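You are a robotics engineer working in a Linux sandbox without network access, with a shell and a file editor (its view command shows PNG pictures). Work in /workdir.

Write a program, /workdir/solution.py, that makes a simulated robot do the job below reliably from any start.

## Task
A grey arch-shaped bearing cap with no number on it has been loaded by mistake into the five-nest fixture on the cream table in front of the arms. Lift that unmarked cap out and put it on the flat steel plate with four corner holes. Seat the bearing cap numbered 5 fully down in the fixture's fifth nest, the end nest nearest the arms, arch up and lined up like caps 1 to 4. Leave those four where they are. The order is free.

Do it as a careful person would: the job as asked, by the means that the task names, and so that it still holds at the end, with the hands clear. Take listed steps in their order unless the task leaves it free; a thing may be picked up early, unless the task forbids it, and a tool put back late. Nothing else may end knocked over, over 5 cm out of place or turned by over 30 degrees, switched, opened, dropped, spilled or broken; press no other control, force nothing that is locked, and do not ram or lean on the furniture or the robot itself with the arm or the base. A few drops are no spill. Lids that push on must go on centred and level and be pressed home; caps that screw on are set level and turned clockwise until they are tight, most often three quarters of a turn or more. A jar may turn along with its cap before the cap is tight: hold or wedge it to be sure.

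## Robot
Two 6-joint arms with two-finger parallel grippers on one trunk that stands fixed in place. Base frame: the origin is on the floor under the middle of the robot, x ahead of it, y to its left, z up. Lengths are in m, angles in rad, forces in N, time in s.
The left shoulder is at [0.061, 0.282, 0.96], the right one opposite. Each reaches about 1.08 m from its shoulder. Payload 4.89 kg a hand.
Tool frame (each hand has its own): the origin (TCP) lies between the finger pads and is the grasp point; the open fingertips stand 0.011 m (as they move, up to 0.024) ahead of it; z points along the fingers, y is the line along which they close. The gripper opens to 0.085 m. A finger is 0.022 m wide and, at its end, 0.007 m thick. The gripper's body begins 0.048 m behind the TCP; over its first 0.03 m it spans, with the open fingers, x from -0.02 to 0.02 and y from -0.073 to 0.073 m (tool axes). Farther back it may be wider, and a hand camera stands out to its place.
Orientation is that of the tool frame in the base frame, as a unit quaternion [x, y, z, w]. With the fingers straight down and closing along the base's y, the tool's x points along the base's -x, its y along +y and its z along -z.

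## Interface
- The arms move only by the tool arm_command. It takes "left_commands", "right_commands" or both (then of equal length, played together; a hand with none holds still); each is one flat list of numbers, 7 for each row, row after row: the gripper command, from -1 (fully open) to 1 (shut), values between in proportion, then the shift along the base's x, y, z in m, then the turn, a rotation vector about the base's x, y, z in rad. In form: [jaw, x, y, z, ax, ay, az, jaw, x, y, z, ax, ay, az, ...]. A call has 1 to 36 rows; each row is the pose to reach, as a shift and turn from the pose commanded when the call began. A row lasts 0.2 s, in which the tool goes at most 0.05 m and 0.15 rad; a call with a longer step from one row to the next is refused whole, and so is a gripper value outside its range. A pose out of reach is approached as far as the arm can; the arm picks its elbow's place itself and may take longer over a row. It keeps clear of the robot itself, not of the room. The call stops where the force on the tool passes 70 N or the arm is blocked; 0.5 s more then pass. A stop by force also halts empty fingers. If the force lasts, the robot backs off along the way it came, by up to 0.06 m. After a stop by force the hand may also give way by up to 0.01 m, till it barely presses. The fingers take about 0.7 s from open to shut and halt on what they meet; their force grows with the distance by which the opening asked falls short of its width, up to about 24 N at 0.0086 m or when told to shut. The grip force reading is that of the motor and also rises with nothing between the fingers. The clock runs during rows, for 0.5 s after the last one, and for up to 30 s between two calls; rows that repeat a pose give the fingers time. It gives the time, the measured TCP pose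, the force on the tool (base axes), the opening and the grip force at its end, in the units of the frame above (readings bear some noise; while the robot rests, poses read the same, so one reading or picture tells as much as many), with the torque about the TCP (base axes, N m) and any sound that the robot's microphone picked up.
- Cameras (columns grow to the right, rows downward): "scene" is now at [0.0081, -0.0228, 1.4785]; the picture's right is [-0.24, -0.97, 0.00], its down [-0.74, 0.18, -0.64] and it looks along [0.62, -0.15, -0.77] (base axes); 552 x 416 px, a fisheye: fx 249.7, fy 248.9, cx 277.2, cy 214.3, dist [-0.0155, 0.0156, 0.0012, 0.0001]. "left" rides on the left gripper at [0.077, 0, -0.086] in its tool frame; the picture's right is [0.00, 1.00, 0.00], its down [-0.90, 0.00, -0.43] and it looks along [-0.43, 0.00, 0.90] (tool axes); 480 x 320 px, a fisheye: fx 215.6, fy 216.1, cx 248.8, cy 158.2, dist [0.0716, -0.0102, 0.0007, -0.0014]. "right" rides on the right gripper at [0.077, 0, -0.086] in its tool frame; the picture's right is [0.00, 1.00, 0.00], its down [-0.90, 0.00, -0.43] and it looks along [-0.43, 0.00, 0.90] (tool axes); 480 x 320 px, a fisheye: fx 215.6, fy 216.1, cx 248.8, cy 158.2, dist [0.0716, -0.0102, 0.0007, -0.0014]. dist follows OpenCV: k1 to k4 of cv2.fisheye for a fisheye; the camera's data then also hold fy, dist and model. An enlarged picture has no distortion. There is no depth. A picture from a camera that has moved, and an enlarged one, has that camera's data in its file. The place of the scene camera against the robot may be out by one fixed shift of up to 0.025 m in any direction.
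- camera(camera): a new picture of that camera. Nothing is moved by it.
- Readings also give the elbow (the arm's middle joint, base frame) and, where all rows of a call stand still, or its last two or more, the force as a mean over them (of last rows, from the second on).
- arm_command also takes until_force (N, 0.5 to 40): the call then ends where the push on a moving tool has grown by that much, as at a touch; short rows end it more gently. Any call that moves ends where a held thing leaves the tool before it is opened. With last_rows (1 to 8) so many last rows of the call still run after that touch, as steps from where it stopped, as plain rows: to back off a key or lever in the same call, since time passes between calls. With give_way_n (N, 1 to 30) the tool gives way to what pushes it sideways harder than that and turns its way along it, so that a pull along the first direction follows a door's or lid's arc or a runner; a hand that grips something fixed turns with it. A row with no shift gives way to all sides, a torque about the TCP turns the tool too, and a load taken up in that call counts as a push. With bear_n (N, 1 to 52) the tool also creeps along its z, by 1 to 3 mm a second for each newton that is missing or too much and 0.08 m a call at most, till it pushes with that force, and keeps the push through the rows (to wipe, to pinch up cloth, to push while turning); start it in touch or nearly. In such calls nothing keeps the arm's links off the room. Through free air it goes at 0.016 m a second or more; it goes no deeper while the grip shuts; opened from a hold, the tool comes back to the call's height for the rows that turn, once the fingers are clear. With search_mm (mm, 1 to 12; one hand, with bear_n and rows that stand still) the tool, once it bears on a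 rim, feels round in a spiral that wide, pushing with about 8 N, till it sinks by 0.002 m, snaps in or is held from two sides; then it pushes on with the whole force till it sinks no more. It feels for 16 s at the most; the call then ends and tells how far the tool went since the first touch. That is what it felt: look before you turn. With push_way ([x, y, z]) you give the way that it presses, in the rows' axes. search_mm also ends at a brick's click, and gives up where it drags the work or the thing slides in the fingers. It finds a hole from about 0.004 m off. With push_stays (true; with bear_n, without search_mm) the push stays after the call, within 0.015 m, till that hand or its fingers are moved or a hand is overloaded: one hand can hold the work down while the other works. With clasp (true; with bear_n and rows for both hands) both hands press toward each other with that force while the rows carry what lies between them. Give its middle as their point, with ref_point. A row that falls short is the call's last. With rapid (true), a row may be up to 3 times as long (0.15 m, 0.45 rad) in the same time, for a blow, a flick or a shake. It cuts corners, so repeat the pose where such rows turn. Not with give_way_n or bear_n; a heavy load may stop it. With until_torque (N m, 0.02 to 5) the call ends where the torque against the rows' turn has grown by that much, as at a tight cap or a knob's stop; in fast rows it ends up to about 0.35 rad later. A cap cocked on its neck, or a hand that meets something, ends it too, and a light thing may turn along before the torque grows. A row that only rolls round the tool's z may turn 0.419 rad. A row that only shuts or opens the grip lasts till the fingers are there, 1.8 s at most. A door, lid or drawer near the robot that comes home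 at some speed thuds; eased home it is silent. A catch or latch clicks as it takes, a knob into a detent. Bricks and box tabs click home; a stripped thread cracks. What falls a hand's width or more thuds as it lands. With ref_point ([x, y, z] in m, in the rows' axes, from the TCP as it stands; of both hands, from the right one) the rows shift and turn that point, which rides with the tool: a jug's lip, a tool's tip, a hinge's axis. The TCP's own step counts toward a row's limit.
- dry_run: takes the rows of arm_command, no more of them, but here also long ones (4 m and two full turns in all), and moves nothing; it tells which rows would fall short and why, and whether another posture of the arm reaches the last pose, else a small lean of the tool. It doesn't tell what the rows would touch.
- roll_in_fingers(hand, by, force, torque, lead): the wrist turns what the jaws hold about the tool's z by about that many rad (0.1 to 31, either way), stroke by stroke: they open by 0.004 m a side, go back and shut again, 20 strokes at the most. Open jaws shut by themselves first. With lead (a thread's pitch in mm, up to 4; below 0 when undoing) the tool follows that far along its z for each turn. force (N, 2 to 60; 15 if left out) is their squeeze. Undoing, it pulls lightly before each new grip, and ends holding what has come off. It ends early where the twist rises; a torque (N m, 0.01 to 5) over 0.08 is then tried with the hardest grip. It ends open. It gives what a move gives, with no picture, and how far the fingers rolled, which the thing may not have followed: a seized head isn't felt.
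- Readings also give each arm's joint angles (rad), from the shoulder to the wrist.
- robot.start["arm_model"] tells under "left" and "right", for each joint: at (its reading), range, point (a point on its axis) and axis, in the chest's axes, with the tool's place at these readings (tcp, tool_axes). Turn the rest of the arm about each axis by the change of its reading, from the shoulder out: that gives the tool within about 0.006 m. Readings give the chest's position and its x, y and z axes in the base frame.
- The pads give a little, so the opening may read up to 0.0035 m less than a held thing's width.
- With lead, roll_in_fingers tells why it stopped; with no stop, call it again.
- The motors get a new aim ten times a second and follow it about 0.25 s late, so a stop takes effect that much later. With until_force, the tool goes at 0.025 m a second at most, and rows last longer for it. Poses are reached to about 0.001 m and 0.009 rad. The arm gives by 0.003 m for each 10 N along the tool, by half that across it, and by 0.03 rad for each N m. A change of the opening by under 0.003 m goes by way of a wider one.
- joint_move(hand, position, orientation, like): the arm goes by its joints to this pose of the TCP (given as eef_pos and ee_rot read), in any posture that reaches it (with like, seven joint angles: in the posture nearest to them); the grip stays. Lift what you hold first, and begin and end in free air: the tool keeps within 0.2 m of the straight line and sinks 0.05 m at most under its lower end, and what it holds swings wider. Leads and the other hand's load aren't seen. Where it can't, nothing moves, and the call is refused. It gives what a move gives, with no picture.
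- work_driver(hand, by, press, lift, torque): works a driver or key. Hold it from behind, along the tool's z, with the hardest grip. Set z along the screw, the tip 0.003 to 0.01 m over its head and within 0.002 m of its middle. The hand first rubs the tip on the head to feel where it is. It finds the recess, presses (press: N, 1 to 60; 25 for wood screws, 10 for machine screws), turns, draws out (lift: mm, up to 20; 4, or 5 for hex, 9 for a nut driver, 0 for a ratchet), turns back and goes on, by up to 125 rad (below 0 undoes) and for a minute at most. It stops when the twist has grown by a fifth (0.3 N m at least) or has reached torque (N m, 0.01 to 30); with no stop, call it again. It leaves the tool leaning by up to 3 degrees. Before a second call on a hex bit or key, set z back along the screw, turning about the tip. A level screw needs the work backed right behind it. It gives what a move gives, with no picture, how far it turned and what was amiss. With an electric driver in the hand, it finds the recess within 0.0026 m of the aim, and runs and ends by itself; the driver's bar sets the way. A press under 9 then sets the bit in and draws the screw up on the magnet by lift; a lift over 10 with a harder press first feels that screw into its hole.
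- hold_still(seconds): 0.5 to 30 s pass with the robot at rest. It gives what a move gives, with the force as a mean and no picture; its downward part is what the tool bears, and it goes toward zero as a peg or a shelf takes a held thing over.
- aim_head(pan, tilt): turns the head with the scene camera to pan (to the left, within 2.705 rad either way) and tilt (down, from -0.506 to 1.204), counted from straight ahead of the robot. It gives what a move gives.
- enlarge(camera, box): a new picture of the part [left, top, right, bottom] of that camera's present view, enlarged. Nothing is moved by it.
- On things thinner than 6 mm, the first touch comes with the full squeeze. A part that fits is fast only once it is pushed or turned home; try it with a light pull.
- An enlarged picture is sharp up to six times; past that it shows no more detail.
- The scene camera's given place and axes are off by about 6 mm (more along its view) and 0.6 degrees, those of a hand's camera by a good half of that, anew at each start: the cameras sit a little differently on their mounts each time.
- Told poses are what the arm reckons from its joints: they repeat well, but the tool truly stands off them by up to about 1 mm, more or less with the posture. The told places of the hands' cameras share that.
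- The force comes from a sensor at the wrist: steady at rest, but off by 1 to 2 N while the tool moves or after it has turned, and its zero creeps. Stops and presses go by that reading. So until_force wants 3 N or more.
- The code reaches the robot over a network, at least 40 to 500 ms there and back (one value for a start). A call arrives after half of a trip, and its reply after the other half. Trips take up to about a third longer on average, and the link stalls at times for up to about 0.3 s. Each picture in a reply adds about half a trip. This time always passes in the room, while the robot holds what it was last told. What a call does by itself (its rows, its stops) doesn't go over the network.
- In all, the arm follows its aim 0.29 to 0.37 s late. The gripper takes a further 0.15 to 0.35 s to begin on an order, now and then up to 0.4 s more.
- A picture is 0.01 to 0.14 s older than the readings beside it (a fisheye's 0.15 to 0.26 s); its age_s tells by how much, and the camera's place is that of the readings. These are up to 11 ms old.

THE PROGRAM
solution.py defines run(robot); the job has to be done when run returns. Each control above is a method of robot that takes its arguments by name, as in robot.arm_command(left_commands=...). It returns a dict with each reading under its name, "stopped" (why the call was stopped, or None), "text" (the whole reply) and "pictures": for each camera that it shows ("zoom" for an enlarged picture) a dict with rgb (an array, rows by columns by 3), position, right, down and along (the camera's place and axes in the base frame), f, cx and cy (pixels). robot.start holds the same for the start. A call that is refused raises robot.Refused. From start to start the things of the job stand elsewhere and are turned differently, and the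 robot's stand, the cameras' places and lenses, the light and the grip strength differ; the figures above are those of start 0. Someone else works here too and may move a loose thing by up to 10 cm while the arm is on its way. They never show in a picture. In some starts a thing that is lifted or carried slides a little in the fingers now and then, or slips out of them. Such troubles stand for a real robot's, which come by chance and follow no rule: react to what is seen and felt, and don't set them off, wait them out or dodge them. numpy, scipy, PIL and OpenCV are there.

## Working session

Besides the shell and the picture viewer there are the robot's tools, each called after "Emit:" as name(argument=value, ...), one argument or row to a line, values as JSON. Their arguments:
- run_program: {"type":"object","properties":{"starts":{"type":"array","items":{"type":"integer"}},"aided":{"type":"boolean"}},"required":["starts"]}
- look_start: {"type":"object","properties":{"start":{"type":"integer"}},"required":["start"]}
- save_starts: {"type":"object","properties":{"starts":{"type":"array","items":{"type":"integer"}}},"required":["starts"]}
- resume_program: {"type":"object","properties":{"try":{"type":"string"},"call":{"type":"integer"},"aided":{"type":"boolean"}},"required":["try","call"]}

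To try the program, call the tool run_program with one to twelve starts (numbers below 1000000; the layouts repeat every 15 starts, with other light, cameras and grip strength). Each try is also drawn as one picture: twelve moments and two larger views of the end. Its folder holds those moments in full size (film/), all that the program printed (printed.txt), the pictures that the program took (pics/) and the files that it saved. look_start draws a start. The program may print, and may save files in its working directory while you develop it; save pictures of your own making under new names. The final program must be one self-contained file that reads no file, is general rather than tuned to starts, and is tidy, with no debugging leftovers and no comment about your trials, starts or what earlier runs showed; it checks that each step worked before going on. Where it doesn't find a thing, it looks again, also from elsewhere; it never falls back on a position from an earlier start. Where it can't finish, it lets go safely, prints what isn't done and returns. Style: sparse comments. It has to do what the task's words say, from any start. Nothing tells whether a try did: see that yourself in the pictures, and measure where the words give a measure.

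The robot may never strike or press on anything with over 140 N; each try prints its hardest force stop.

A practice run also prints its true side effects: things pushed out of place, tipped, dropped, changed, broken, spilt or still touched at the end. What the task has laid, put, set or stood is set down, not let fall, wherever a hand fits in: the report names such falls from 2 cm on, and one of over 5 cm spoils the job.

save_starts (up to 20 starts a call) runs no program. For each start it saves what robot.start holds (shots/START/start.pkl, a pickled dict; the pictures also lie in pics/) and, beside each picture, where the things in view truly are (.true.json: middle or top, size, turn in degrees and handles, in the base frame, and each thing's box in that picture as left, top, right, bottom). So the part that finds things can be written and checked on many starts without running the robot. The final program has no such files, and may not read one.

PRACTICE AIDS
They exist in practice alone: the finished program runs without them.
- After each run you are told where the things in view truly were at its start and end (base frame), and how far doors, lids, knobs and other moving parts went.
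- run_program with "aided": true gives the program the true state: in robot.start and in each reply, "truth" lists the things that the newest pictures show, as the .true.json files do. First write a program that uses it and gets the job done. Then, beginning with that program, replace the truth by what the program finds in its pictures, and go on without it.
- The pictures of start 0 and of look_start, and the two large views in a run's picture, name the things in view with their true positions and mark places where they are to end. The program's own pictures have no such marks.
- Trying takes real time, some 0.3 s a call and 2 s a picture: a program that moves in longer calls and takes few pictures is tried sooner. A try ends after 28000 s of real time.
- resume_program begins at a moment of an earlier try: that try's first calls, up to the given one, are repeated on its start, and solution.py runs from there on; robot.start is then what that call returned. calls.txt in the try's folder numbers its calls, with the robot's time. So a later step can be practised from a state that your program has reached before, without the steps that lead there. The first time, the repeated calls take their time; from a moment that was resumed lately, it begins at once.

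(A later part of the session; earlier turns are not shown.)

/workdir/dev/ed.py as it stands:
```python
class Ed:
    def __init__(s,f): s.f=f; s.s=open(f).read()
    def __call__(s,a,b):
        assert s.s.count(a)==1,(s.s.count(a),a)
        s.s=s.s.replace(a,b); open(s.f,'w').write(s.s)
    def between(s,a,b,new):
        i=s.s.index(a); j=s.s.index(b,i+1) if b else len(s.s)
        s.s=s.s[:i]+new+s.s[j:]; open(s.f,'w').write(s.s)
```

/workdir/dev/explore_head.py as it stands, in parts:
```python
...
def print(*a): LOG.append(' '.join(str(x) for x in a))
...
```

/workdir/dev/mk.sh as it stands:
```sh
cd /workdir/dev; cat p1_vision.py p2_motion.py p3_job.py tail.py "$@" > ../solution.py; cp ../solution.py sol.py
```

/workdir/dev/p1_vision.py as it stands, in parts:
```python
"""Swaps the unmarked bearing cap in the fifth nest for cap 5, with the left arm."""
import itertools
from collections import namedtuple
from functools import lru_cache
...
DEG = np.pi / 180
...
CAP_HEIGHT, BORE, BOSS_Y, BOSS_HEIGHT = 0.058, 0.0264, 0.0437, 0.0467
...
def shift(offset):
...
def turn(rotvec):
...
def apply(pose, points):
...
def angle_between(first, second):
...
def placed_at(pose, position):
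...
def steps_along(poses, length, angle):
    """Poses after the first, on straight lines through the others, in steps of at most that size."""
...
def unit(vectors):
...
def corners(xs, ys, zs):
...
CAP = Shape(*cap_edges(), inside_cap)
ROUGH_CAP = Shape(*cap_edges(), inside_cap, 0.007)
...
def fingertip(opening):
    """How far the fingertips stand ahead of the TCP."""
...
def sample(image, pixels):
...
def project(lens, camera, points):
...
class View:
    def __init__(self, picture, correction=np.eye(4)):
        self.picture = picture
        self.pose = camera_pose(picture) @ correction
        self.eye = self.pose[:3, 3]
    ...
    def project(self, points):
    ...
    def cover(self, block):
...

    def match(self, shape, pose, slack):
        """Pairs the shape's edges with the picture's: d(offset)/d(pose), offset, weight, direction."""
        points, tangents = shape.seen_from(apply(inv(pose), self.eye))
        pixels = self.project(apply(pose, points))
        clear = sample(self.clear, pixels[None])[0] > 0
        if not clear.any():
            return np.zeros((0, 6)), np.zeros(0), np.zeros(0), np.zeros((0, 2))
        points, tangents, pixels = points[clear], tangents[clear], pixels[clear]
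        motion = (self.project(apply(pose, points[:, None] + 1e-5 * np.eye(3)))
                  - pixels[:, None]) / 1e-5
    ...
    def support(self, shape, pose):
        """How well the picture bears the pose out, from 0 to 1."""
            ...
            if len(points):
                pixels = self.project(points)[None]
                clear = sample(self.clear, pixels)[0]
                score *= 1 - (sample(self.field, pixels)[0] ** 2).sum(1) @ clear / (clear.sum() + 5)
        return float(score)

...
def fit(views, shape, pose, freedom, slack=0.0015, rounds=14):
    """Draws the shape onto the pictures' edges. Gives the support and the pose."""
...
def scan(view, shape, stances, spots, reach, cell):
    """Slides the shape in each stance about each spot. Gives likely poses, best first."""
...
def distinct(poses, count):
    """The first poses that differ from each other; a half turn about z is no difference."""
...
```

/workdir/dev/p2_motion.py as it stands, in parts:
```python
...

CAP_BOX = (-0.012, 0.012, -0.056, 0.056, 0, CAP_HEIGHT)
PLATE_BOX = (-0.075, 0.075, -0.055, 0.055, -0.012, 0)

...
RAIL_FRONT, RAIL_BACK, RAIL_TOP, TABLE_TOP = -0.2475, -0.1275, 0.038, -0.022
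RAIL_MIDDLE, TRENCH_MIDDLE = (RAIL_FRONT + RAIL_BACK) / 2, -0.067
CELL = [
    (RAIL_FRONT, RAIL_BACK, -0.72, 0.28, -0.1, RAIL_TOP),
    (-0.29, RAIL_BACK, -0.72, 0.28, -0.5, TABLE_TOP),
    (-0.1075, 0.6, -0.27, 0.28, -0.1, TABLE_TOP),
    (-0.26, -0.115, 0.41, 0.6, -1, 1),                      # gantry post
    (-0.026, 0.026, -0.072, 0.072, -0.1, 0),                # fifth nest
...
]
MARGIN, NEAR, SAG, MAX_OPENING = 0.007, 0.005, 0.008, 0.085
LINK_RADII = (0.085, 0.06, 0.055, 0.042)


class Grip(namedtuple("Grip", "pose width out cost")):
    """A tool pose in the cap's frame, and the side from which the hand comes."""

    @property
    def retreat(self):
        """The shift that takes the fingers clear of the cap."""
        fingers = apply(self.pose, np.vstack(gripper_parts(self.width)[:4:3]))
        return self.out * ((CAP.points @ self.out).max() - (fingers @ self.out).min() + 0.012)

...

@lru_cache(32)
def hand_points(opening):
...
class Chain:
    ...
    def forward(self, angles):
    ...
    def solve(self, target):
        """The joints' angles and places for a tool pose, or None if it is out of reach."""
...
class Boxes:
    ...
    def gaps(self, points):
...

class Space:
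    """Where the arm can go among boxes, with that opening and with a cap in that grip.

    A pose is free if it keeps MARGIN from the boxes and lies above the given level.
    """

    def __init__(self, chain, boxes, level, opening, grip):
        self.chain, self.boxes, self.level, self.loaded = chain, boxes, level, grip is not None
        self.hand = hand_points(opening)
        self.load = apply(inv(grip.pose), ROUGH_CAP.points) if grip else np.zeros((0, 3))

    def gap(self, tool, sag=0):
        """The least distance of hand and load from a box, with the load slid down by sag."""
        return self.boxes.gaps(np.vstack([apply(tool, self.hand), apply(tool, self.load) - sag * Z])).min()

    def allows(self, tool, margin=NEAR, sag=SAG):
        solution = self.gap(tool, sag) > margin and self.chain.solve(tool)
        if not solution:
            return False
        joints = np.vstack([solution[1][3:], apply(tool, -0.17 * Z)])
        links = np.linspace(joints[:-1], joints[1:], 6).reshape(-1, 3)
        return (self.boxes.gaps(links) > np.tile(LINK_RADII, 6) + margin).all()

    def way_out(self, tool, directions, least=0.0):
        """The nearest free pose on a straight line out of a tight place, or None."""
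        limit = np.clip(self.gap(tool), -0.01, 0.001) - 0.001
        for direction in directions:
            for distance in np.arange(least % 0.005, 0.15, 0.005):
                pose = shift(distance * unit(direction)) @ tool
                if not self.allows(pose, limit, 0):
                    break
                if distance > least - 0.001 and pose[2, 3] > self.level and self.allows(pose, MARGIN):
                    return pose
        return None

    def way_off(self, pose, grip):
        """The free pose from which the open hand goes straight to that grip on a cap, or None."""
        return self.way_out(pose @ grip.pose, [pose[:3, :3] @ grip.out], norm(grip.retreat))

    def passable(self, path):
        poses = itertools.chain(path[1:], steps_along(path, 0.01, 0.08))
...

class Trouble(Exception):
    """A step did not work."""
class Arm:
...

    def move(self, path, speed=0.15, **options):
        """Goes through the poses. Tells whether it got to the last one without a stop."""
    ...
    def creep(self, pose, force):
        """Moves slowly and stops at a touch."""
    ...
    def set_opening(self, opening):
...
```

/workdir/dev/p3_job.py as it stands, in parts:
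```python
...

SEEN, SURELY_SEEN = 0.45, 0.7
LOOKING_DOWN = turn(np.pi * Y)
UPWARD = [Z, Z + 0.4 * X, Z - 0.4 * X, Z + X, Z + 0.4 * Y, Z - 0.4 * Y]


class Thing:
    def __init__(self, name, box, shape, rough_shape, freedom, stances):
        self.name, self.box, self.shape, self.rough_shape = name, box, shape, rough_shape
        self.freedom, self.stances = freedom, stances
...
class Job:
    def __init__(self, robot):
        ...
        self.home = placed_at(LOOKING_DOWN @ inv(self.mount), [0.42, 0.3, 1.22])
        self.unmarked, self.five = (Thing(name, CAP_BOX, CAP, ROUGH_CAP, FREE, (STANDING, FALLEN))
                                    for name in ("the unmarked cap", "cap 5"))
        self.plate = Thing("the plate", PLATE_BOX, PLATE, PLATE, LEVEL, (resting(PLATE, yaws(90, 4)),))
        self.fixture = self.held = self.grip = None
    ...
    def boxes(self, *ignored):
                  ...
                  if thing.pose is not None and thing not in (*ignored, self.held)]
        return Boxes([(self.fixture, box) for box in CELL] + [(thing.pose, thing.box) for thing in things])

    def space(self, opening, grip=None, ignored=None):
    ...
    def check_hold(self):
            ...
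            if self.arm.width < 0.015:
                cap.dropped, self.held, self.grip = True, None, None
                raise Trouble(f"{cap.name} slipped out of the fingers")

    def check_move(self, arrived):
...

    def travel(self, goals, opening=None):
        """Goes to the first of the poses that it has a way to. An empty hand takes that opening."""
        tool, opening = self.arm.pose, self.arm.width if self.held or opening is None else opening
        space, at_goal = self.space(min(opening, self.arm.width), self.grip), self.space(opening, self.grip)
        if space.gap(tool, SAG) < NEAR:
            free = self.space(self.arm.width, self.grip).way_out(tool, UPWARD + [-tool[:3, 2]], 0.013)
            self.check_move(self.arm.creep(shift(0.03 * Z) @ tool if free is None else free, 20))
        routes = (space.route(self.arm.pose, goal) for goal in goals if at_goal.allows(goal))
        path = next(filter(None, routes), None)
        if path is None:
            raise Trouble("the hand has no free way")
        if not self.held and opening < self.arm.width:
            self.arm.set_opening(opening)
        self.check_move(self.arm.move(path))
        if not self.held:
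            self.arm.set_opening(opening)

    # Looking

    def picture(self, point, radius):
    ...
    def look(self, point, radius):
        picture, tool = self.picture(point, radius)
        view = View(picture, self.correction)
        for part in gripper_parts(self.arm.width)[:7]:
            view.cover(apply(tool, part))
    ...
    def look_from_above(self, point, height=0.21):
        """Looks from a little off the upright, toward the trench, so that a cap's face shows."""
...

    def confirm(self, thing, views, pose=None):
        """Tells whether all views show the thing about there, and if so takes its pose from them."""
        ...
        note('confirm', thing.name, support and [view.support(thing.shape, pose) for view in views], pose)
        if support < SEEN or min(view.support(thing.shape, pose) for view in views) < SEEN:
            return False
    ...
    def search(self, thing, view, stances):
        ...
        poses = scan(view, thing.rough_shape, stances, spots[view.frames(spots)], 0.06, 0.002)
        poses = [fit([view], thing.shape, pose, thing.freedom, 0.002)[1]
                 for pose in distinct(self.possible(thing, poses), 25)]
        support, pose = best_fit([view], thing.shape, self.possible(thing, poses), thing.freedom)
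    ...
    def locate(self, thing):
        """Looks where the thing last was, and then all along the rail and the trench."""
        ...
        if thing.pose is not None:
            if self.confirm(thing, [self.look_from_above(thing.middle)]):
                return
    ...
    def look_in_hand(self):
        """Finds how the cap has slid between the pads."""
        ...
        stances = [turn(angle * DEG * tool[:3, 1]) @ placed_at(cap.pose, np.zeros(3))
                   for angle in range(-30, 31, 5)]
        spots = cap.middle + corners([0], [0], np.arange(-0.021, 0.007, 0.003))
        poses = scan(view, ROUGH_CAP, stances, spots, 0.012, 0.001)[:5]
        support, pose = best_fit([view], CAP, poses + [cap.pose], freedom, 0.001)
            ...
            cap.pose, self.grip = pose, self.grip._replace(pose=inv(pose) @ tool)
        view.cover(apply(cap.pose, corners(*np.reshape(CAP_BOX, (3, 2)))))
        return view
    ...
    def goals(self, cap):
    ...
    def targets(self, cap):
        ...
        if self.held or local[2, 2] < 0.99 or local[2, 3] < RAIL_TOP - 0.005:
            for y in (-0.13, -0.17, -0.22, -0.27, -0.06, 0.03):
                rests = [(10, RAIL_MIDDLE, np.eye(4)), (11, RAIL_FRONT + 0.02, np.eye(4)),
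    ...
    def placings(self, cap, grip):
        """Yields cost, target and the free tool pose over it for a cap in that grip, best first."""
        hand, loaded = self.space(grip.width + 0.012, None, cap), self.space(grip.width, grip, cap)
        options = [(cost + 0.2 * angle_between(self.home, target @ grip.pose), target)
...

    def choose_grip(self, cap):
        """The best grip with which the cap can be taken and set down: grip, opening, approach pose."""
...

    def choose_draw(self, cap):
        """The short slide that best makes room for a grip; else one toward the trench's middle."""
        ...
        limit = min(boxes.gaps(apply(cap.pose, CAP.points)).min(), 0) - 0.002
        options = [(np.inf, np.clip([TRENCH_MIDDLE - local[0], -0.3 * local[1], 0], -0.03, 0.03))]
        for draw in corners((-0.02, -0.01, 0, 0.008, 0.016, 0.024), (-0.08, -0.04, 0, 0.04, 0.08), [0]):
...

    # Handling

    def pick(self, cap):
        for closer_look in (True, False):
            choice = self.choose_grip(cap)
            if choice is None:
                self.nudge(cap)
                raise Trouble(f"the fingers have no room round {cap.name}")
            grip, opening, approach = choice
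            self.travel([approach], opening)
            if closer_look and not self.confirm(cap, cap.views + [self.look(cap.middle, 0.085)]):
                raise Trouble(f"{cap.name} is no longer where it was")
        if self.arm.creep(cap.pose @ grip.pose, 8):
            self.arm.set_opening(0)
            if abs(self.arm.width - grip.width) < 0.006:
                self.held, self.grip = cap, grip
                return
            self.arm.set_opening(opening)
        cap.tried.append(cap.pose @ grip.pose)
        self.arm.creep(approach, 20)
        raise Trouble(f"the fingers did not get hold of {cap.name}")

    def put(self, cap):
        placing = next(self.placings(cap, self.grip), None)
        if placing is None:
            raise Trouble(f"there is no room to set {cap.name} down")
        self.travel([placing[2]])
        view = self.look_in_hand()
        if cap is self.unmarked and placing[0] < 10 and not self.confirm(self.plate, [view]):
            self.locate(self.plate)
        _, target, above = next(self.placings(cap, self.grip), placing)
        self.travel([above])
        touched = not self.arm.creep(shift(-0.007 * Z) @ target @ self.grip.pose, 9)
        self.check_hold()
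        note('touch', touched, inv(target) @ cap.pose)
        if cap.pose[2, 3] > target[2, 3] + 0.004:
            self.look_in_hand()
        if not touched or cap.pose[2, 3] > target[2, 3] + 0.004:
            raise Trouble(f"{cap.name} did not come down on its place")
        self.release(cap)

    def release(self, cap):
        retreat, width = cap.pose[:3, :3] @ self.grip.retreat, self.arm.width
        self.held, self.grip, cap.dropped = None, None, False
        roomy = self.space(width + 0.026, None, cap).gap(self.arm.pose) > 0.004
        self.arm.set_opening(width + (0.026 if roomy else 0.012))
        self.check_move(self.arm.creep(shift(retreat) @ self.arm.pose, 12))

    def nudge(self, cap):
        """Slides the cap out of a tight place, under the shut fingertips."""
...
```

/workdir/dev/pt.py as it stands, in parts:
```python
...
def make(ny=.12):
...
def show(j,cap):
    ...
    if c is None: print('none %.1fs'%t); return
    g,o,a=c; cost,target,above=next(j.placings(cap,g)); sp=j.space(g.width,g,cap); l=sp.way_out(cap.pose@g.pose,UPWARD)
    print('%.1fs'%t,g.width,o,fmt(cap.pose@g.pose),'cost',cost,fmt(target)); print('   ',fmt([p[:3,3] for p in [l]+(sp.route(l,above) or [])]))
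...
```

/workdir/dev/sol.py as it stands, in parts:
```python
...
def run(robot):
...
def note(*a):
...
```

```bash
cd /workdir/dev; mkdir -p v1; cp p1_vision.py p2_motion.py p3_job.py v1/; grep -B3 "touch False" ../runs/013_start18/out.txt | cut -c1-200; cat > e1.py <<'E'
from ed import Ed
e=Ed('p1_vision.py')
e("import itertools\n","import heapq\nimport itertools\n")
e('''    def __init__(self, picture, correction=np.eye(4)):
        self.picture = picture
''','''    """A picture's edges. Roofs are boxes, each with its pose, whose tops hide what lies lower."""

    def __init__(self, picture, correction=np.eye(4), roofs=()):
        self.picture, self.roofs = picture, [(inv(pose), np.reshape(box, (3, 2)).T) for pose, box in roofs]
''')
e('''    def match(self, shape, pose, slack):''','''    def shows(self, points):
        shown = sample(self.clear, self.project(points)[None])[0] > 0
        for frame, (low, high) in self.roofs:
            local = apply(frame, points)
            rays, depths = apply(frame, self.eye) - local, high[2] - local[:, 2]
            hits = local + rays * (depths / rays[:, 2])[:, None]
            shown &= (depths < 0.008) | ((hits < low) | (hits > high))[:, :2].any(1)
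        return shown

    def match(self, shape, pose, slack):''')
e('''        pixels = self.project(apply(pose, points))
        clear = sample(self.clear, pixels[None])[0] > 0
        if not clear.any():
            return np.zeros((0, 6)), np.zeros(0), np.zeros(0), np.zeros((0, 2))
        points, tangents, pixels = points[clear], tangents[clear], pixels[clear]
''','''        shown = self.shows(apply(pose, points))
        if not shown.any():
            return np.zeros((0, 6)), np.zeros(0), np.zeros(0), np.zeros((0, 2))
        points, tangents = points[shown], tangents[shown]
        pixels = self.project(apply(pose, points))
''')
e('''                pixels = self.project(points)[None]
                clear = sample(self.clear, pixels)[0]
                score *= 1 - (sample(self.field, pixels)[0] ** 2).sum(1) @ clear / (clear.sum() + 5)
''','''                edges, shown = sample(self.field, self.project(points)[None])[0], self.shows(points)
                score *= 1 - (edges ** 2).sum(1) @ shown / (shown.sum() + 5)
''')

e=Ed('p2_motion.py')
e('''CAP_BOX = (-0.012, 0.012, -0.056, 0.056, 0, CAP_HEIGHT)
''','''CAP_BOXES = [(-0.012, 0.012, *sorted([side * inner, side * outer]), low, high) for side in (-1, 1)
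             for inner, outer, low, high in ((0, 0.015, 0.024, CAP_HEIGHT), (0.015, BORE, 0.016, 0.056),
                                             (BORE, 0.056, 0, 0.0485))]
''')
e.between('class Grip(','@lru_cache(32)','''# A tool pose in the cap's frame, the opening, how far the cap may pivot between the pads, a cost.
Grip = namedtuple("Grip", "pose width swing cost")


def grips_at(tip, closing, along, width, swing, cost):
    for across in (closing, -closing):
        pose = shift(tip - fingertip(width) * along)
        pose[:3, :3] = np.column_stack([np.cross(across, along), across, along])
        yield Grip(pose, width, swing * DEG, cost)


def cap_grips():
    """Grips across the web, over the arch's crown and across one leg."""
    for lean, depth in itertools.product(range(-70, 71, 14), (0.019, 0.011, 0.003)):
        along = apply(turn(lean * DEG * X), -Z)
        yield from grips_at(0.0455 * Z + depth * along, X, along, 0.024, 12, 0.8 - 40 * depth)
    for lean, side, depth in itertools.product(range(-28, 29, 14), (-1, 1), (0.008, 0.003)):
        along = apply(turn(lean * DEG * Z), side * X)
        yield from grips_at(0.041 * Z + depth * along, Z, along, 0.033, 12, 2.3 + abs(lean) / 20 - 40 * depth)
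    for lean, y, depth in itertools.product(range(-126, 127, 7), (-0.0405, 0.0405), (0.007, 0.002)):
        along = apply(turn(lean * DEG * Y), Z)
        # The inner pad's corner reaches half way up the bore.
        tip = [depth * np.clip(lean / 35, -1, 1), y, 0.013 - 0.011 * abs(along[0]) + 0.02 * min(along[2], 0)]
        yield from grips_at(tip, Y, along, 0.032, 35, 4.6 + abs(abs(lean) - 95) / 60 - 80 * depth)


GRIPS = list(cap_grips())


''')
e.between('class Space:','class Trouble','''class Space:
    """Where the arm can go among boxes, with that opening and with a cap in that grip.

    A pose is free if it keeps MARGIN from the boxes and lies above the given level. A loose
    load is given room to slide down and to pivot between the pads.
    """

    def __init__(self, chain, boxes, level, opening, grip):
        self.chain, self.boxes, self.level, self.loaded = chain, boxes, level, grip is not None
        self.hand, self.load, self.loose_load = hand_points(opening), np.zeros((0, 3)), np.zeros((0, 3))
        if grip:
            self.load, pivot = apply(inv(grip.pose), ROUGH_CAP.points[::2]), (fingertip(opening) - 0.01) * Z
            self.loose_load = np.vstack([apply(turn(way * grip.swing * Y), self.load - pivot) + pivot
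                                         for way in (-1, 0, 1)])

    def gap(self, tool, loose=False):
        load = apply(tool, self.loose_load) - SAG * Z if loose else apply(tool, self.load)
        return self.boxes.gaps(np.vstack([apply(tool, self.hand), load])).min()

    def allows(self, tool, margin=NEAR, loose=True):
        solution = self.gap(tool, loose) > margin and self.chain.solve(tool)
        if not solution:
            return False
        joints = np.vstack([solution[1][3:], apply(tool, -0.17 * Z)])
        links = np.linspace(joints[:-1], joints[1:], 6).reshape(-1, 3)
        return (self.boxes.gaps(links) > np.tile(LINK_RADII, 6) + margin).all()

    def way_out(self, tool, directions=UPWARD, least=0.0):
        """The nearest free pose on a straight line out of a tight place, or None."""
        limit = np.clip(self.gap(tool), -0.01, 0.002) - 0.001
        for direction in directions:
            for distance in np.arange(0.004, 0.15, 0.004):
                pose = shift(distance * unit(direction)) @ tool
                if not self.allows(pose, limit, False):
                    break
                if distance > least and pose[2, 3] > self.level and self.allows(pose, MARGIN):
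                    return pose
        return None

    def way_off(self, tool):
        """The free pose to which the open fingers go straight from a grip, or None."""
        closing, directions = tool[:3, 1], np.vstack([UPWARD[:4] - 0.3 * tool[:3, 2], -tool[:3, 2]])
        return self.way_out(tool, directions - np.outer(directions @ closing, closing), 0.042)

    def passable(self, start, end):
        poses = list(steps_along([start, end], 0.008, 0.08))
        return all(self.allows(pose) for first in (3, 1, 2, 0) for pose in poses[first::4])

    def route(self, start, goal):
        """A short path between free poses, or None. A load goes sideways as near the robot as it can."""
        ends = [self.chain.solve(start), self.chain.solve(goal)]
        stances = [start, goal]
        if all(ends) and abs(ends[0][0][6] - ends[1][0][6]) > 2:
            stances.append(self.chain.forward((ends[0][0] + ends[1][0]) / 2)[0])
        low, high = np.sort([start[:3, 3], goal[:3, 3]], 0)
        places = corners(np.r_[np.linspace(low[0], high[0], 4), low[0] + np.array([0.008, 0.018, -0.025])],
                         np.linspace(low[1], high[1], 3), high[2] + np.array([0, 0.014, 0.03, 0.06, 0.11]))
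        poses = np.array([start, goal] + [placed_at(stance, place) for stance in stances for place in places])
        x, y, _ = poses[:, :3, 3].T
        lengths = norm(poses[:, None, :3, 3] - poses[:, :3, 3], axis=2) + 0.003
        costs = lengths + 15 * self.loaded * abs(y[:, None] - y) * abs(x[:, None] + x - 2 * low[0])
        queue, closed, checks = [(0, 0, [0])], set(), 0
        while queue and checks < 2500:
            _, spent, path = heapq.heappop(queue)
            last = path[-1]
            if last in closed:
                continue
            checks += 1
            if last and not self.allows(poses[last]):
                closed.add(last)
            elif not last or self.passable(*poses[path[-2:]]):
                if last == 1:
                    return list(poses[path[1:]])
                closed.add(last)
                for i, cost in enumerate(spent + costs[last]):
                    heapq.heappush(queue, (cost + 1.3 * lengths[i, 1], cost, path + [i]))
        return None


''')
e("LINK_RADII = (0.085, 0.06, 0.055, 0.042)\n\n","LINK_RADII = (0.085, 0.06, 0.055, 0.042)\nUPWARD = Z + np.array([0 * X, -0.25 * X, 0.3 * X, 0.7 * X, 0.4 * Y, -0.4 * Y])\n")

e=Ed('p3_job.py')
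e("UPWARD = [Z, Z + 0.4 * X, Z - 0.4 * X, Z + X, Z + 0.4 * Y, Z - 0.4 * Y]\n","")
e("SEEN, SURELY_SEEN = 0.45, 0.7","GLIMPSED, SEEN, SURELY_SEEN = 0.28, 0.45, 0.65")
e('''name, box, shape, rough_shape, freedom, stances):
        self.name, self.box, self.shape, self.rough_shape = name, box, shape, rough_shape''','''name, boxes, shape, rough_shape, freedom, stances):
        self.name, self.boxes, self.shape, self.rough_shape = name, boxes, shape, rough_shape''')
e("Thing(name, CAP_BOX,","Thing(name, CAP_BOXES,")
e('"the plate", PLATE_BOX,','"the plate", [PLATE_BOX],')
e('''for box in CELL] + [(thing.pose, thing.box) for thing in things])''','''for box in CELL]
                     + [(thing.pose, box) for thing in things for box in thing.boxes])''')
e('''                cap.dropped, self.held, self.grip = True, None, None
''','''                cap.pose, cap.dropped, self.held, self.grip = shift(-0.04 * Z) @ cap.pose, True, None, None
''')
e('''        if space.gap(tool, SAG) < NEAR:
            free = self.space(self.arm.width, self.grip).way_out(tool, UPWARD + [-tool[:3, 2]], 0.013)
            self.check_move(self.arm.creep(shift(0.03 * Z) @ tool if free is None else free, 20))
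''','''        if not space.allows(tool):
            free = self.space(self.arm.width, self.grip).way_out(tool, [*UPWARD, -tool[:3, 2]], 0.013)
            self.check_move(self.arm.creep(shift([-0.008, 0, 0.02]) @ tool if free is None else free, 20))
''')
e('''        view = View(picture, self.correction)
''','''        roofs = [(self.fixture, CELL[0]), (self.plate.pose, PLATE_BOX)] if self.plate.views else []
        view = View(picture, self.correction, roofs)
''')
e('''    def confirm(self, thing, views, pose=None):''','''    def confirm(self, thing, views, pose=None, least=SEEN):''')
e('''        if support < SEEN or min(view.support(thing.shape, pose) for view in views) < SEEN:''','''        if support < least or min(view.support(thing.shape, pose) for view in views) < GLIMPSED:''')
e('''        poses = [fit([view], thing.shape, pose, thing.freedom, 0.002)[1]
''','''        poses = poses if thing.pose is None else [thing.pose, *poses]
        poses = [fit([view], thing.shape, pose, thing.freedom, 0.002)[1]
''')
e('''[self.look_from_above(thing.middle)]):''','''[self.look_from_above(thing.middle)], least=SURELY_SEEN - 0.05):''')
e('''range(-30, 31, 5)]''','''range(-60, 61, 5)]''')
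e('''np.arange(-0.021, 0.007, 0.003))
        poses = scan(view, ROUGH_CAP, stances, spots, 0.012, 0.001)[:5]''','''np.arange(-0.03, 0.007, 0.003))
        poses = distinct(scan(view, ROUGH_CAP, stances, spots, 0.014, 0.001), 6)''')
e("view.cover(apply(cap.pose, corners(*np.reshape(CAP_BOX, (3, 2)))))","view.cover(apply(cap.pose, corners((-0.012, 0.012), (-0.056, 0.056), (0, CAP_HEIGHT))))")
e.between("            for y in (-0.13, -0.17","    def choose_grip",'''            rests = [(10, RAIL_MIDDLE, 0, 0), (11, RAIL_MIDDLE - 0.01, 0.0032, 15), (13, RAIL_FRONT + 0.02, 0, 0),
                     (20, RAIL_MIDDLE - 0.03, 0.016, 90), (20.3, RAIL_MIDDLE + 0.03, 0.016, -90)]
            targets += [(cost + abs(y), self.fixture @ shift([x, y, RAIL_TOP + z]) @ turn(tilt * DEG * Y))
                        for cost, x, z, tilt in rests for y in (-0.27, -0.2, -0.14, -0.06, 0.03, 0.16)]
        return [(cost, pose @ turn(flip * Z)) for cost, pose in targets for flip in (0, np.pi)]

    def placings(self, cap, grip):
        """Yields cost, target and the free tool pose over it for a cap in that grip, best first."""
        hand, loaded = self.space(grip.width + 0.012, None, cap), self.space(grip.width, grip, cap)
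        options = [(cost + 0.2 * angle_between(cap.pose, target), target)
                   for cost, target in self.targets(cap) if (target @ grip.pose)[2, 2] < 0.05]
        for cost, target in sorted(options, key=lambda item: item[0]):
            tool = target @ grip.pose
            if hand.allows(tool, 0.001) and loaded.gap(tool) > -0.002:
                above = loaded.way_out(tool, [Z])
                if above is not None and hand.way_off(tool) is not None:
                    yield cost, target, above

    def pickings(self, cap):
        """Yields cost, grip, opening, approach and lifted pose for the cap, best first."""
        options, hands = [], lru_cache(self.space)
        for grip in GRIPS:
            tool = cap.pose @ grip.pose
            misses = sum(norm(tool - tried) < 0.3 and norm((tool - tried)[:, 3]) < 0.005 for tried in cap.tried)
            cost = grip.cost + 0.5 * angle_between(self.home, tool) + misses
            options += [(cost - 20 * play, grip, play) for play in (0.028, 0.016, 0.008) if tool[2, 2] < -0.3]
        for cost, grip, play in sorted(options, key=lambda item: item[0]):
            hand, tool = hands(grip.width + play), cap.pose @ grip.pose
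            approach = hand.way_off(tool) if hand.allows(tool, 0.0005 + play / 10) else None
            lifted = None if approach is None else hands(grip.width, None, cap).carrying(grip).way_out(tool)
            if lifted is not None:
                yield cost, grip, grip.width + play, approach, lifted

'''.replace("hands(grip.width, None, cap).carrying(grip)","self.space(grip.width, grip, cap)"))
e.between("        options = [(np.inf, np.clip(","    # Handling",'''        options, pose = [(100, np.clip([TRENCH_MIDDLE - local[0], -0.3 * local[1], 0], -0.03, 0.03))], cap.pose
        for draw in corners((-0.02, -0.01, 0, 0.012, 0.024), (-0.07, -0.035, 0, 0.035, 0.07), [0]):
            cap.pose = shift(draw) @ pose
            if draw.any() and limit < boxes.gaps(apply(cap.pose, CAP.points)).min() < limit + 0.008:
                options.append((next(self.pickings(cap), [200])[0] + 5 * norm(draw), draw))
        cap.pose = pose
        return min(options, key=lambda item: item[0])[1]

''')
e.between("    def release(","    def nudge",'''    def release(self, cap):
        tool, width = self.arm.pose, self.arm.width
        self.held, self.grip, cap.dropped = None, None, False
        self.arm.set_opening(width + (0.026 if self.space(width + 0.026).gap(tool) > 0.004 else 0.012))
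        free = self.space(self.arm.width).way_off(tool)
        self.check_move(self.arm.creep(tool @ shift(-0.04 * Z) if free is None else free, 12))

''')
E
python3 e1.py; sh mk.sh; python3 pt.py
```

```text
198 t617.6 rows 8 20 at [0.8872, 0.1737, 1.0711] F [0.4, 0.1, -1.1] w 0.0240 
199 t619.1 rows 3  at [0.8868, 0.1707, 1.0653] F [-0.3, 0.5, -0.2] w 0.0240 
200 t622.1 rows 10 9 at [0.8861, 0.1703, 1.0297] F [2.7, -2.4, 5.9] w 0.0240 
   [255.2] touch False <[ 0.  -0.6 -0.3] [ 0.1 -0.5 -0.1]>Traceback (most recent call last):
  File "/workdir/dev/pt.py", line 16, in <module>
    j=make(ny); show(j,j.unmarked); j.unmarked.pose=j.goals(j.unmarked)[0]
                ~~~~^^^^^^^^^^^^^^
  File "/workdir/dev/pt.py", line 10, in show
    t=time.time(); c=j.choose_grip(cap); t=time.time()-t
                     ~~~~~~~~~~~~~^^^^^
  File "/workdir/dev/sol.py", line 910, in choose_grip
    for cost, grip, opening, approach, lifted in self.pickings(cap, cap.pose):
                                                 ~~~~~~~~~~~~~^^^^^^^^^^^^^^^
TypeError: Job.pickings() takes 2 positional arguments but 3 were given
```

```bash
cd /workdir/dev; grep -h "in hand" ../runs/013_*/out.txt ../runs/009_*/out.txt | sed 's/.*in hand//' | awk '{print}' | grep -vE '<\[ *-?[01]\.[0-9]* +-?[01]\.[0-9]* +-?[01]\.[0-9]* *\] \[ *-?[01]\.' ; sed -n '/^193 /,/^199 /p' ../runs/013_start18/out.txt | cut -c1-120; sed -i 's/self.pickings(cap, cap.pose)/self.pickings(cap)/' p3_job.py; sed -i 's/g.pose,UPWARD)/g.pose)/' pt.py; sh mk.sh; python3 pt.py
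```

```text
 0.851 <[ -0.4  -1.7 -10.4] [-3.   0.1 -0. ]>
 0.826 <[-0.3 -0.7 -7.1] [-2.1 -0.1  0.1]>
 0.753 <[-0.1 -1.7 -6.2] [-3.5 -0.  -0. ]>
 0.822 <[ 0.6 -0.5 -5.5] [-2.  -0.1 -0. ]>
 0.830 <[-0.  -1.3 -1.5] [-3.4  0.  -0. ]>
 0.763 <[  0.2  -8.4 -26.6] [-7.9  0.1 -0.1]>
 0.501 <[0.2 3.1 1.9] [ -0.1 -25.1   0.1]>
 0.805 <[ 1.3 -2.  -3.2] [-3.8  0.1 -0. ]>
 0.755 <[-0.1 -0.4 -3.3] [-1.4 -0.   0. ]>
 0.772 <[-0.3 -0.9 -2.4] [-2.3 -0.1 -0. ]>
 0.785 <[-0.1 -0.2 -4.7] [-0.1 -0.   0.1]>
 0.810 <[  0.1  -0.6 -21.5] [-0.3 -0.1  0.1]>
 0.798 <[ 0.  -0.8 -0.7] [-2.3  0.  -0. ]>
 0.769 <[ 0.4 -1.3  1.2] [-2.7  0.1  0. ]>
 0.795 <[-0.1 -1.5 -7.2] [-2.6 -0.  -0.1]>
 0.815 <[ 0.1 -0.5 -3.5] [-1.1 -0.  -0. ]>
 0.798 <[-0.1 -1.3 -6.1] [-2.1 -0.1 -0. ]>
193 t604.6 rows 11 8 at [0.7301, 0.0463, 1.0403] F [0.1, -0.3, 0.3] w 0.0520 
194 t606.6 rows 2  at [0.73, 0.0464, 1.0405] F [-1.6, 2.2, 3.4] w 0.0240 
195 t608.6 rows 5 20 at [0.7302, 0.0465, 1.0578] F [0.1, 0.3, -6.8] w 0.0240 
196 t613.0 rows 16  at [0.887, 0.1743, 1.0387] F [-1.4, 3.0, 0.8] w 0.0240 
197 enlarge [116, 54, 380, 318]
   [255.1] in hand 0.763 <[  0.2  -8.4 -26.6] [-7.9  0.1 -0.1]>
198 t617.6 rows 8 20 at [0.8872, 0.1737, 1.0711] F [0.4, 0.1, -1.1] w 0.0240 
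199 t619.1 rows 3  at [0.8868, 0.1707, 1.0653] F [-0.3, 0.5, -0.2] w 0.0240 
0.4s 0.024 0.052000000000000005 <[ 887.5  122.4 1002. ] [ 111.6 -111.6   27.8]> cost 0.12566370614359176 <[ 685.  130. 1002.] [  0.   0. -36.]>
    ([0.8875 0.1224 1.05  ] [0.7534 0.1224 1.094 ] [0.6944 0.1224 1.08  ] [0.6864 0.1319 1.08  ])
0.8s 0.024 0.052000000000000005 <[ 738.8  -22.9 1040. ] [139.4 -82.7  34.8]> cost 0.1 <[887.5 120.  952. ] [0. 0. 0.]>
    ([ 0.7388 -0.0229  1.068 ] [0.7388 0.0498 1.082 ] [0.7568 0.1224 1.082 ] [0.8379 0.1224 1.068 ] [0.8875 0.1224 1.05  ])
0.8s 0.024 0.052000000000000005 <[ 731.2   -7.9 1040. ] [  78.9 -133.1   19.7]> cost 0.1 <[887.5 120.  952. ] [0. 0. 0.]>
    ([ 0.7312 -0.0079  1.068 ] [0.7312 0.0573 1.082 ] [0.7492 0.1224 1.082 ] [0.8875 0.1224 1.068 ] [0.8875 0.1224 1.05  ])
0.8s 0.024 0.052000000000000005 <[ 748.8 -137.9 1040. ] [139.4 -82.7  34.8]> cost 0.1 <[887.5 120.  952. ] [0. 0. 0.]>
    ([ 0.7488 -0.1379  1.068 ] [0.7488 0.1224 1.082 ] [0.8413 0.1224 1.068 ] [0.8875 0.1224 1.05  ])
none 1.3s
2.3s 0.024 0.052000000000000005 <[ 657.8  -29.1 1040. ] [ 28.1 149.7  -7. ]> cost 0.23999999999999996 <[887.5 120.  952. ] [0. 0. 0.]>
    ([ 0.6578 -0.0291  1.068 ] [0.6578 0.1224 1.178 ] [0.8875 0.1224 1.068 ] [0.8875 0.1224 1.05  ])
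0.3s 0.024 0.052000000000000005 <[ 887.5  172.4 1002. ] [ 111.6 -111.6   27.8]> cost 0.12566370614359176 <[ 685.  180. 1002.] [  0.   0. -36.]>
    ([0.8875 0.1724 1.05  ] [0.7534 0.1724 1.094 ] [0.6944 0.1724 1.08  ] [0.6864 0.1819 1.08  ])
0.8s 0.024 0.052000000000000005 <[ 738.8   27.1 1040. ] [139.4 -82.7  34.8]> cost 0.1 <[887.5 170.  952. ] [0. 0. 0.]>
    ([0.7388 0.0271 1.068 ] [0.7388 0.0998 1.082 ] [0.7568 0.1724 1.082 ] [0.8379 0.1724 1.068 ] [0.8875 0.1724 1.05  ])
0.8s 0.024 0.052000000000000005 <[ 731.2   42.1 1040. ] [  78.9 -133.1   19.7]> cost 0.1 <[887.5 170.  952. ] [0. 0. 0.]>
    ([0.7312 0.0421 1.068 ] [0.7312 0.1073 1.082 ] [0.7492 0.1724 1.082 ] [0.8875 0.1724 1.068 ] [0.8875 0.1724 1.05  ])
0.8s 0.024 0.052000000000000005 <[ 748.8  -87.9 1040. ] [139.4 -82.7  34.8]> cost 0.1 <[887.5 170.  952. ] [0. 0. 0.]>
    ([ 0.7488 -0.0879  1.068 ] [0.7488 0.1724 1.082 ] [0.8413 0.1724 1.068 ] [0.8875 0.1724 1.05  ])
1.0s 0.024 0.052000000000000005 <[ 751.6  -87.  1039.3] [  72.1 -121.6   27.7]> cost 0.1 <[887.5 170.  952. ] [0. 0. 0.]>
    ([ 0.7516 -0.087   1.0673] [0.7516 0.1734 1.0813] [0.8422 0.1734 1.0673] [0.8875 0.1734 1.0493])
2.0s 0.024 0.052000000000000005 <[ 661.2   19.6 1040.5] [ -30.6 -163.4   -3.8]> cost 0.38831853071795863 <[887.5 170.  952. ] [  0.   0. 180.]>
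    ([0.6612 0.0196 1.0685] [0.6612 0.0954 1.1285] [0.7366 0.1712 1.1285] [0.8875 0.1712 1.0505])
```

```bash
cd /workdir/dev; cat > e1.py <<'E'
from ed import Ed
e=Ed('p2_motion.py')
e("0.024, 12, 0.8","0.024, 7, 0.8")
e("0.033, 12, 2.3","0.033, 10, 2.3")
e("= 0.007, 0.005, 0.008, 0.085","= 0.007, 0.005, 0.012, 0.085")
e=Ed('p3_job.py')
e("\n\nclass Thing:",'''SKEWS = [np.eye(4)] + [turn(way * DEG * axis) for way in (-8, 8) for axis in (X, Z)]

Picking = namedtuple("Picking", "cost grip opening approach tool lifted")
Placing = namedtuple("Placing", "cost target above")


class Thing:''')
e.between("    def placings(","    def choose_draw",'''    def placings(self, cap, grip):
        """Yields the ways to set the cap down from that grip, best first."""
        hand, loaded = self.space(grip.width + 0.012, None, cap), self.space(grip.width, grip, cap)
        options = [(cost + 0.2 * angle_between(cap.pose, target), target)
                   for cost, target in self.targets(cap) if (target @ grip.pose)[2, 2] < 0.05]
        for cost, target in sorted(options, key=lambda item: item[0]):
            tool = target @ grip.pose
            if hand.allows(tool, 0.001) and loaded.gap(tool) > -0.002:
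                above = loaded.way_out(tool, [Z])
                if above is not None and hand.way_off(tool) is not None:
                    yield Placing(cost, target, above)

    def pickings(self, cap, skews=SKEWS):
        """Yields the ways to take the cap, best first. Skewed fingers turn it as they shut."""
        options, hands = [], lru_cache(self.space)
        for grip, skew in itertools.product(GRIPS, skews):
            tips = shift((fingertip(grip.width) - 0.01) * Z)
            tool = cap.pose @ grip.pose @ tips @ skew @ inv(tips)
            misses = sum(norm(tool - tried) < 0.3 and norm((tool - tried)[:, 3]) < 0.005 for tried in cap.tried)
            cost = grip.cost + 0.5 * angle_between(self.home, tool) + 1.5 * (skew is not SKEWS[0]) + misses
            options += [(cost - 20 * play, grip, play, tool) for play in (0.028, 0.016, 0.008) if tool[2, 2] < -0.3]
        for cost, grip, play, tool in sorted(options, key=lambda item: item[0]):
            hand = hands(grip.width + play)
            approach = hand.way_off(tool) if hand.allows(tool, 0.0005 + play / 10) else None
            lifted = None if approach is None else self.space(grip.width, grip, cap).way_out(tool)
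            if lifted is not None:
                yield Picking(cost, grip, grip.width + play, approach, tool, lifted)

    def choose_picking(self, cap):
        """The best way to take the cap after which it can also be set down, or None."""
        least, best, seen = np.inf, None, set()
        for picking in self.pickings(cap):
            grip = picking.grip
            if picking.cost > least - 0.5 or (best and picking.cost > best.cost + 1.7):
                break
            if id(grip) not in seen:
                seen.add(id(grip))
                loaded = self.space(grip.width, grip, cap)
                for placing in itertools.islice(self.placings(cap, grip), 3):
                    if picking.cost + placing.cost < least and loaded.route(picking.lifted, placing.above):
                        least, best = picking.cost + placing.cost, picking
        note('grip', least, best and (best.grip.width, best.grip.pose, best.opening))
        return best

''')
e("next(self.pickings(cap), [200])","next(self.pickings(cap, SKEWS[:1]), [200])")
e.between("    def pick(self","    def release",'''    def pick(self, cap):
        for closer_look in (True, False):
            picking = self.choose_picking(cap)
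            if picking is None:
                self.nudge(cap)
                raise Trouble(f"the fingers have no room round {cap.name}")
            self.travel([picking.approach], picking.opening)
            if closer_look and not self.confirm(cap, cap.views + [self.look(cap.middle, 0.085)]):
                raise Trouble(f"{cap.name} is no longer where it was")
        if self.arm.creep(picking.tool, 8):
            self.arm.set_opening(0)
            if abs(self.arm.width - picking.grip.width) < 0.006:
                self.held, self.grip = cap, picking.grip
                return
            self.arm.set_opening(picking.opening)
        cap.tried.append(picking.tool)
        self.arm.creep(picking.approach, 20)
        raise Trouble(f"the fingers did not get hold of {cap.name}")

    def hover(self, cap):
        """Carries the cap over the best place that it has a way to."""
        placings = list(itertools.islice(self.placings(cap, self.grip), 4))
        return placings[self.travel([placing.above for placing in placings])]

    def put(self, cap):
        placing = self.hover(cap)
        view = self.look_in_hand()
        if cap is self.unmarked and placing.cost < 10 and not self.confirm(self.plate, [view]):
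            self.locate(self.plate)
        cost, target, _ = self.hover(cap)
        weight = self.arm.force[2]
        touched = not self.arm.creep(shift(-0.01 * Z) @ target @ self.grip.pose, 10)
        touched = touched or self.arm.force[2] > weight + 6
        self.check_hold()
        note('touch', touched, cost, inv(target) @ cap.pose)
        highest = target[2, 3] + (0.004 if cost < 20 else 0.012)
        if cap.pose[2, 3] > highest:
            self.look_in_hand()
        if not touched or cap.pose[2, 3] > highest:
            raise Trouble(f"{cap.name} did not come down on its place")
        self.release(cap)

''')
e.between("    def travel(","    # Looking",'''    def travel(self, goals, opening=None):
        """Goes to the first pose that it has a way to and gives its index. An empty hand takes that opening."""
        tool, opening = self.arm.pose, self.arm.width if self.held or opening is None else opening
        space, at_goal = self.space(min(opening, self.arm.width), self.grip), self.space(opening, self.grip)
        if not space.allows(tool):
            free = self.space(self.arm.width, self.grip).way_out(tool, [*UPWARD, -tool[:3, 2]], 0.006)
            self.check_move(self.arm.creep(shift([-0.008, 0, 0.02]) @ tool if free is None else free, 20))
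        for index, goal in enumerate(goals):
            path = at_goal.allows(goal) and space.route(self.arm.pose, goal)
            if path:
                if not self.held and opening < self.arm.width:
                    self.arm.set_opening(opening)
                self.check_move(self.arm.move(path))
                if not self.held:
                    self.arm.set_opening(opening)
                return index
        raise Trouble("the hand has no free way")

''')
e=Ed('p2_motion.py')
e('''    def move(self, path''','''    @property
    def force(self):
        return self.reading[self.hand + "_force"]

    def move(self, path''')
E
python3 e1.py; sh mk.sh
cat > rest.py <<'E'
import numpy as np, pickle
# 2-D resting poses of the cap's section in the trench
def section():
    t=np.linspace(0,1,60)[:,None]; c=np.array([(-12,0),(12,0),(12,58),(-12,58),(-12,0)],float)
    return np.vstack([a+t*(b-a) for a,b in zip(c,c[1:])])
S=section(); leg=S[:,1]<=48.5
def sd(P,plate):
    B=[(-247,-127.5,-100,38),(-107.5,600,-100,-22),(-26,26,-100,0)]+([(-262,-112.5,38,50)] if plate else [])
    f=lambda b:np.maximum(np.maximum(b[0]-P[...,0],P[...,0]-b[1]),np.maximum(b[2]-P[...,1],P[...,1]-b[3]))
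    d=np.min([f(b) for b in B]+[np.where(leg,f((-26,-14,-100,18)),99),np.hypot(P[...,0]+77,P[...,1]+12)-4],0)
    return d
out=[]
for th in range(-180,180,1):
    a=np.radians(th); R=np.array([[np.cos(a),np.sin(a)],[-np.sin(a),np.cos(a)]]); Q=(S-[0,30])@R.T
    for x in np.arange(-118,-25,1.):
        zs=np.arange(-25,30,.4); P=Q[None]+np.stack([np.full_like(zs,x),zs],1)[:,None]
        d=sd(P,True); ok=np.flatnonzero(d.min(1)>-.05)
        if not len(ok): continue
        k=ok[0]; c=P[k][d[k]<.9]
        if len(c) and c[:,0].min()<x<c[:,0].max() and np.ptp(c,axis=0).max()>10: out.append((th,x,zs[k]))
kept=[]
for o in out:
    if all(abs((o[0]-k[0]+180)%360-180)>11 or abs(o[1]-k[1])>8 for k in kept): kept.append(o)
pickle.dump(kept,open('rest.pkl','wb')); print(len(kept),' '.join('%d,%d,%d'%k for k in kept))
E
python3 rest.py
cat > map.py <<'E'
from pt import *
import sys
from multiprocessing import Pool
def chain(j,cap):
    s=''
    for _ in range(4):
        c=j.choose_picking(cap)
        if c is None: return s+'.'
        s+={.024:'A',.033:'B',.032:'D'}[c.grip.width]
        if c.opening-c.grip.width<.01: s=s[:-1]+s[-1].lower()
        j.held=cap; sp=j.space(c.grip.width,c.grip,cap); p=next(p for p in j.placings(cap,c.grip) if sp.route(c.lifted,p.above)); j.held=None
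        if p.cost<10: return s
        T=p.target
        cap.pose=shift(-.0037*Z)@T if p.cost>=20 else shift([T[0,3],T[1,3],.99])
    return s+'?'
def one(a):
    ny,which,th,x,z,y=a
    j=make(ny); j.plate.pose=shift(.002*Z)@j.plate.pose
    if which: j.unmarked.pose=j.goals(j.unmarked)[0]
    cap=j.five if which else j.unmarked
    cap.pose=j.fixture@shift([x/1e3,y,z/1e3])@turn(th*DEG*Y)@shift(-.03*Z)
    return chain(j,cap)
if __name__=='__main__':
  with Pool(2) as p:
    for th,x,z in pickle.load(open('rest.pkl','rb')):
        t=time.time(); print(th,int(x),int(z),' '.join(p.map(one,[(.12,0,th,x,z,0),(.12,1,th,x,z,-.025),(.17,1,th,x,z,0),(.17,0,th,x,z,.02)])),'%.0f'%(time.time()-t),flush=True)
E
OMP_NUM_THREADS=1 OPENBLAS_NUM_THREADS=1 timeout 560 python3 map.py
```

```text
97 -180,-115,6 -180,-106,6 -180,-97,6 -180,-85,6 -180,-76,6 -180,-61,6 -180,-52,6 -180,-43,6 -180,-26,28 -168,-106,8 -168,-65,8 -168,-56,8 -160,-87,8 -160,-78,8 -160,-43,8 -148,-84,8 -148,-47,8 -136,-82,6 -136,-52,8 -124,-83,3 -124,-55,12 -117,-97,-3 -112,-59,0 -105,-97,0 -104,-75,-3 -101,-87,-5 -100,-58,-5 -93,-98,-9 -91,-78,-9 -91,-69,-9 -89,-89,-9 -84,-60,-6 -81,-98,-5 -79,-78,-4 -72,-60,0 -69,-97,0 -65,-69,2 -57,-97,4 -53,-74,5 -41,-74,8 -29,-71,10 -24,-105,10 -21,-91,18 -21,-48,10 -17,-76,10 -17,-67,10 -11,-110,8 -9,-97,9 -9,-88,9 -9,-43,9 -3,-79,8 -3,-62,8 -3,-53,8 1,-115,8 1,-106,8 3,-97,8 3,-44,8 9,-66,9 9,-57,9 13,-106,10 17,-87,10 17,-78,10 17,-41,10 21,-65,10 21,-51,10 29,-84,10 33,-46,9 41,-81,8 45,-48,7 53,-81,5 57,-48,5 63,-95,-2 65,-86,1 67,-57,0 69,-48,7 75,-95,0 76,-74,-3 79,-85,-5 81,-56,-5 87,-96,-9 89,-76,-9 89,-67,-9 91,-87,-9 93,-54,2 99,-96,-5 101,-77,-4 105,-56,-1 111,-95,0 113,-65,0 123,-95,3 125,-72,4 137,-73,7 149,-71,8 156,-104,8 157,-90,8 157,-48,8 168,-109,6
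-180 -115 6 . . . . 3
-180 -106 6 . . . . 3
-180 -97 6 DBA DBA DBA DBA 32
-180 -85 6 DBA DBA DBA DBA 32
-180 -76 6 DBA DBA DBA DBA 30
-180 -61 6 DBA DBA DBA DBA 29
-180 -52 6 DBA DBA DBA DBA 36
-180 -43 6 DBA DBA DBA DBA 33
-180 -26 28 DBA DBA DBA DBA 35
-168 -106 8 dBA dBA dBA dBA 35
-168 -65 8 DBA DBA DBA DBA 39
-168 -56 8 DBA DBA DBA DBA 37
-160 -87 8 DBA DBA DBA DBA 41
-160 -78 8 DBA DBA DBA DBA 40
-160 -43 8 DBA DBA DBA DBA 38
-148 -84 8 DBA DBA DBA DBA 51
Still running in the background as job /tmp/bash_jobs.1000/c731a6f71043 (pid 3623).
```

```bash
kill -- -$(cat /tmp/bash_jobs.1000/c731a6f71043/pid); pkill -f map.py; cd /workdir/dev; sed -i 's/    return np.vstack(\[a+t\*(b-a) for a,b in zip(c,c\[1:\])\])/    return np.vstack([a+t*(b-a) for a,b in zip(c,c[1:])]+[[(x,z) for x in range(-8,9,4) for z in range(4,56,4)]])/' rest.py; python3 rest.py; cat > a.py <<'E'
from map import *
import cProfile,pstats
cProfile.run('print(one((.12,0,-180,-56,7,0)))','/tmp/p'); pstats.Stats('/tmp/p').sort_stats('cumtime').print_stats(16)
E
OMP_NUM_THREADS=1 python3 a.py | cut -c1-130 | grep -v '^$'
```

```text
76 -180,-115,6 -180,-106,6 -180,-97,6 -180,-61,6 -180,-52,6 -180,-43,6 -168,-106,8 -168,-56,8 -160,-87,8 -160,-43,8 -148,-84,8 -148,-47,8 -136,-82,6 -136,-52,8 -124,-83,3 -124,-55,12 -117,-97,-3 -112,-59,12 -105,-97,0 -100,-58,7 -92,-99,3 -88,-57,3 -80,-97,7 -76,-58,0 -68,-97,13 -67,-67,1 -56,-92,17 -55,-74,5 -44,-88,21 -43,-74,8 -32,-87,21 -31,-71,10 -24,-105,10 -21,-48,10 -20,-91,19 -18,-67,10 -11,-110,8 -9,-43,9 -8,-97,9 -3,-62,8 -3,-53,8 1,-115,8 1,-106,8 3,-44,8 9,-57,9 13,-106,10 17,-87,10 17,-41,10 21,-51,10 29,-84,10 33,-46,9 41,-81,8 45,-48,7 53,-81,5 57,-48,5 63,-95,-2 65,-86,1 69,-48,7 75,-95,0 81,-56,7 88,-97,3 93,-54,2 100,-95,7 105,-56,-1 112,-95,12 113,-65,0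 124,-90,16 125,-72,4 136,-87,20 137,-73,7 148,-86,20 149,-71,8 156,-104,8 157,-48,8 160,-91,16 168,-109,6
DBA
Tue Dec 22 23:58:55 2026    /tmp/p
         16308566 function calls (16306663 primitive calls) in 16.370 seconds
   Ordered by: cumulative time
   List reduced from 236 to 16 due to restriction <16>
   ncalls  tottime  percall  cumtime  percall filename:lineno(function)
        1    0.000    0.000   16.370   16.370 {built-in method builtins.exec}
        1    0.000    0.000   16.370   16.370 <string>:1(<module>)
        1    0.000    0.000   16.370   16.370 /workdir/dev/map.py:16(one)
        1    0.000    0.000   16.368   16.368 /workdir/dev/map.py:4(chain)
    13928    0.099    0.000   14.881    0.001 /workdir/dev/sol.py:549(allows)
        3    0.004    0.001   12.856    4.285 /workdir/dev/sol.py:917(choose_picking)
     9870    0.543    0.000   10.879    0.001 /workdir/dev/sol.py:504(solve)
        7    0.045    0.006    7.372    1.053 /workdir/dev/sol.py:578(route)
      482    0.024    0.000    6.139    0.013 /workdir/dev/sol.py:557(way_out)
      156    0.044    0.000    5.873    0.038 /workdir/dev/sol.py:901(pickings)
    33303    1.621    0.000    5.154    0.000 /workdir/dev/sol.py:496(forward)
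     1116    0.009    0.000    4.568    0.004 /workdir/dev/sol.py:574(passable)
10453/8588    0.004    0.000    4.113    0.000 {built-in method builtins.all}
     3975    0.004    0.000    4.109    0.001 /workdir/dev/sol.py:576(<genexpr>)
        3    0.000    0.000    3.511    1.170 {built-in method builtins.next}
        6    0.002    0.000    3.511    0.585 /workdir/dev/map.py:11(<genexpr>)
```

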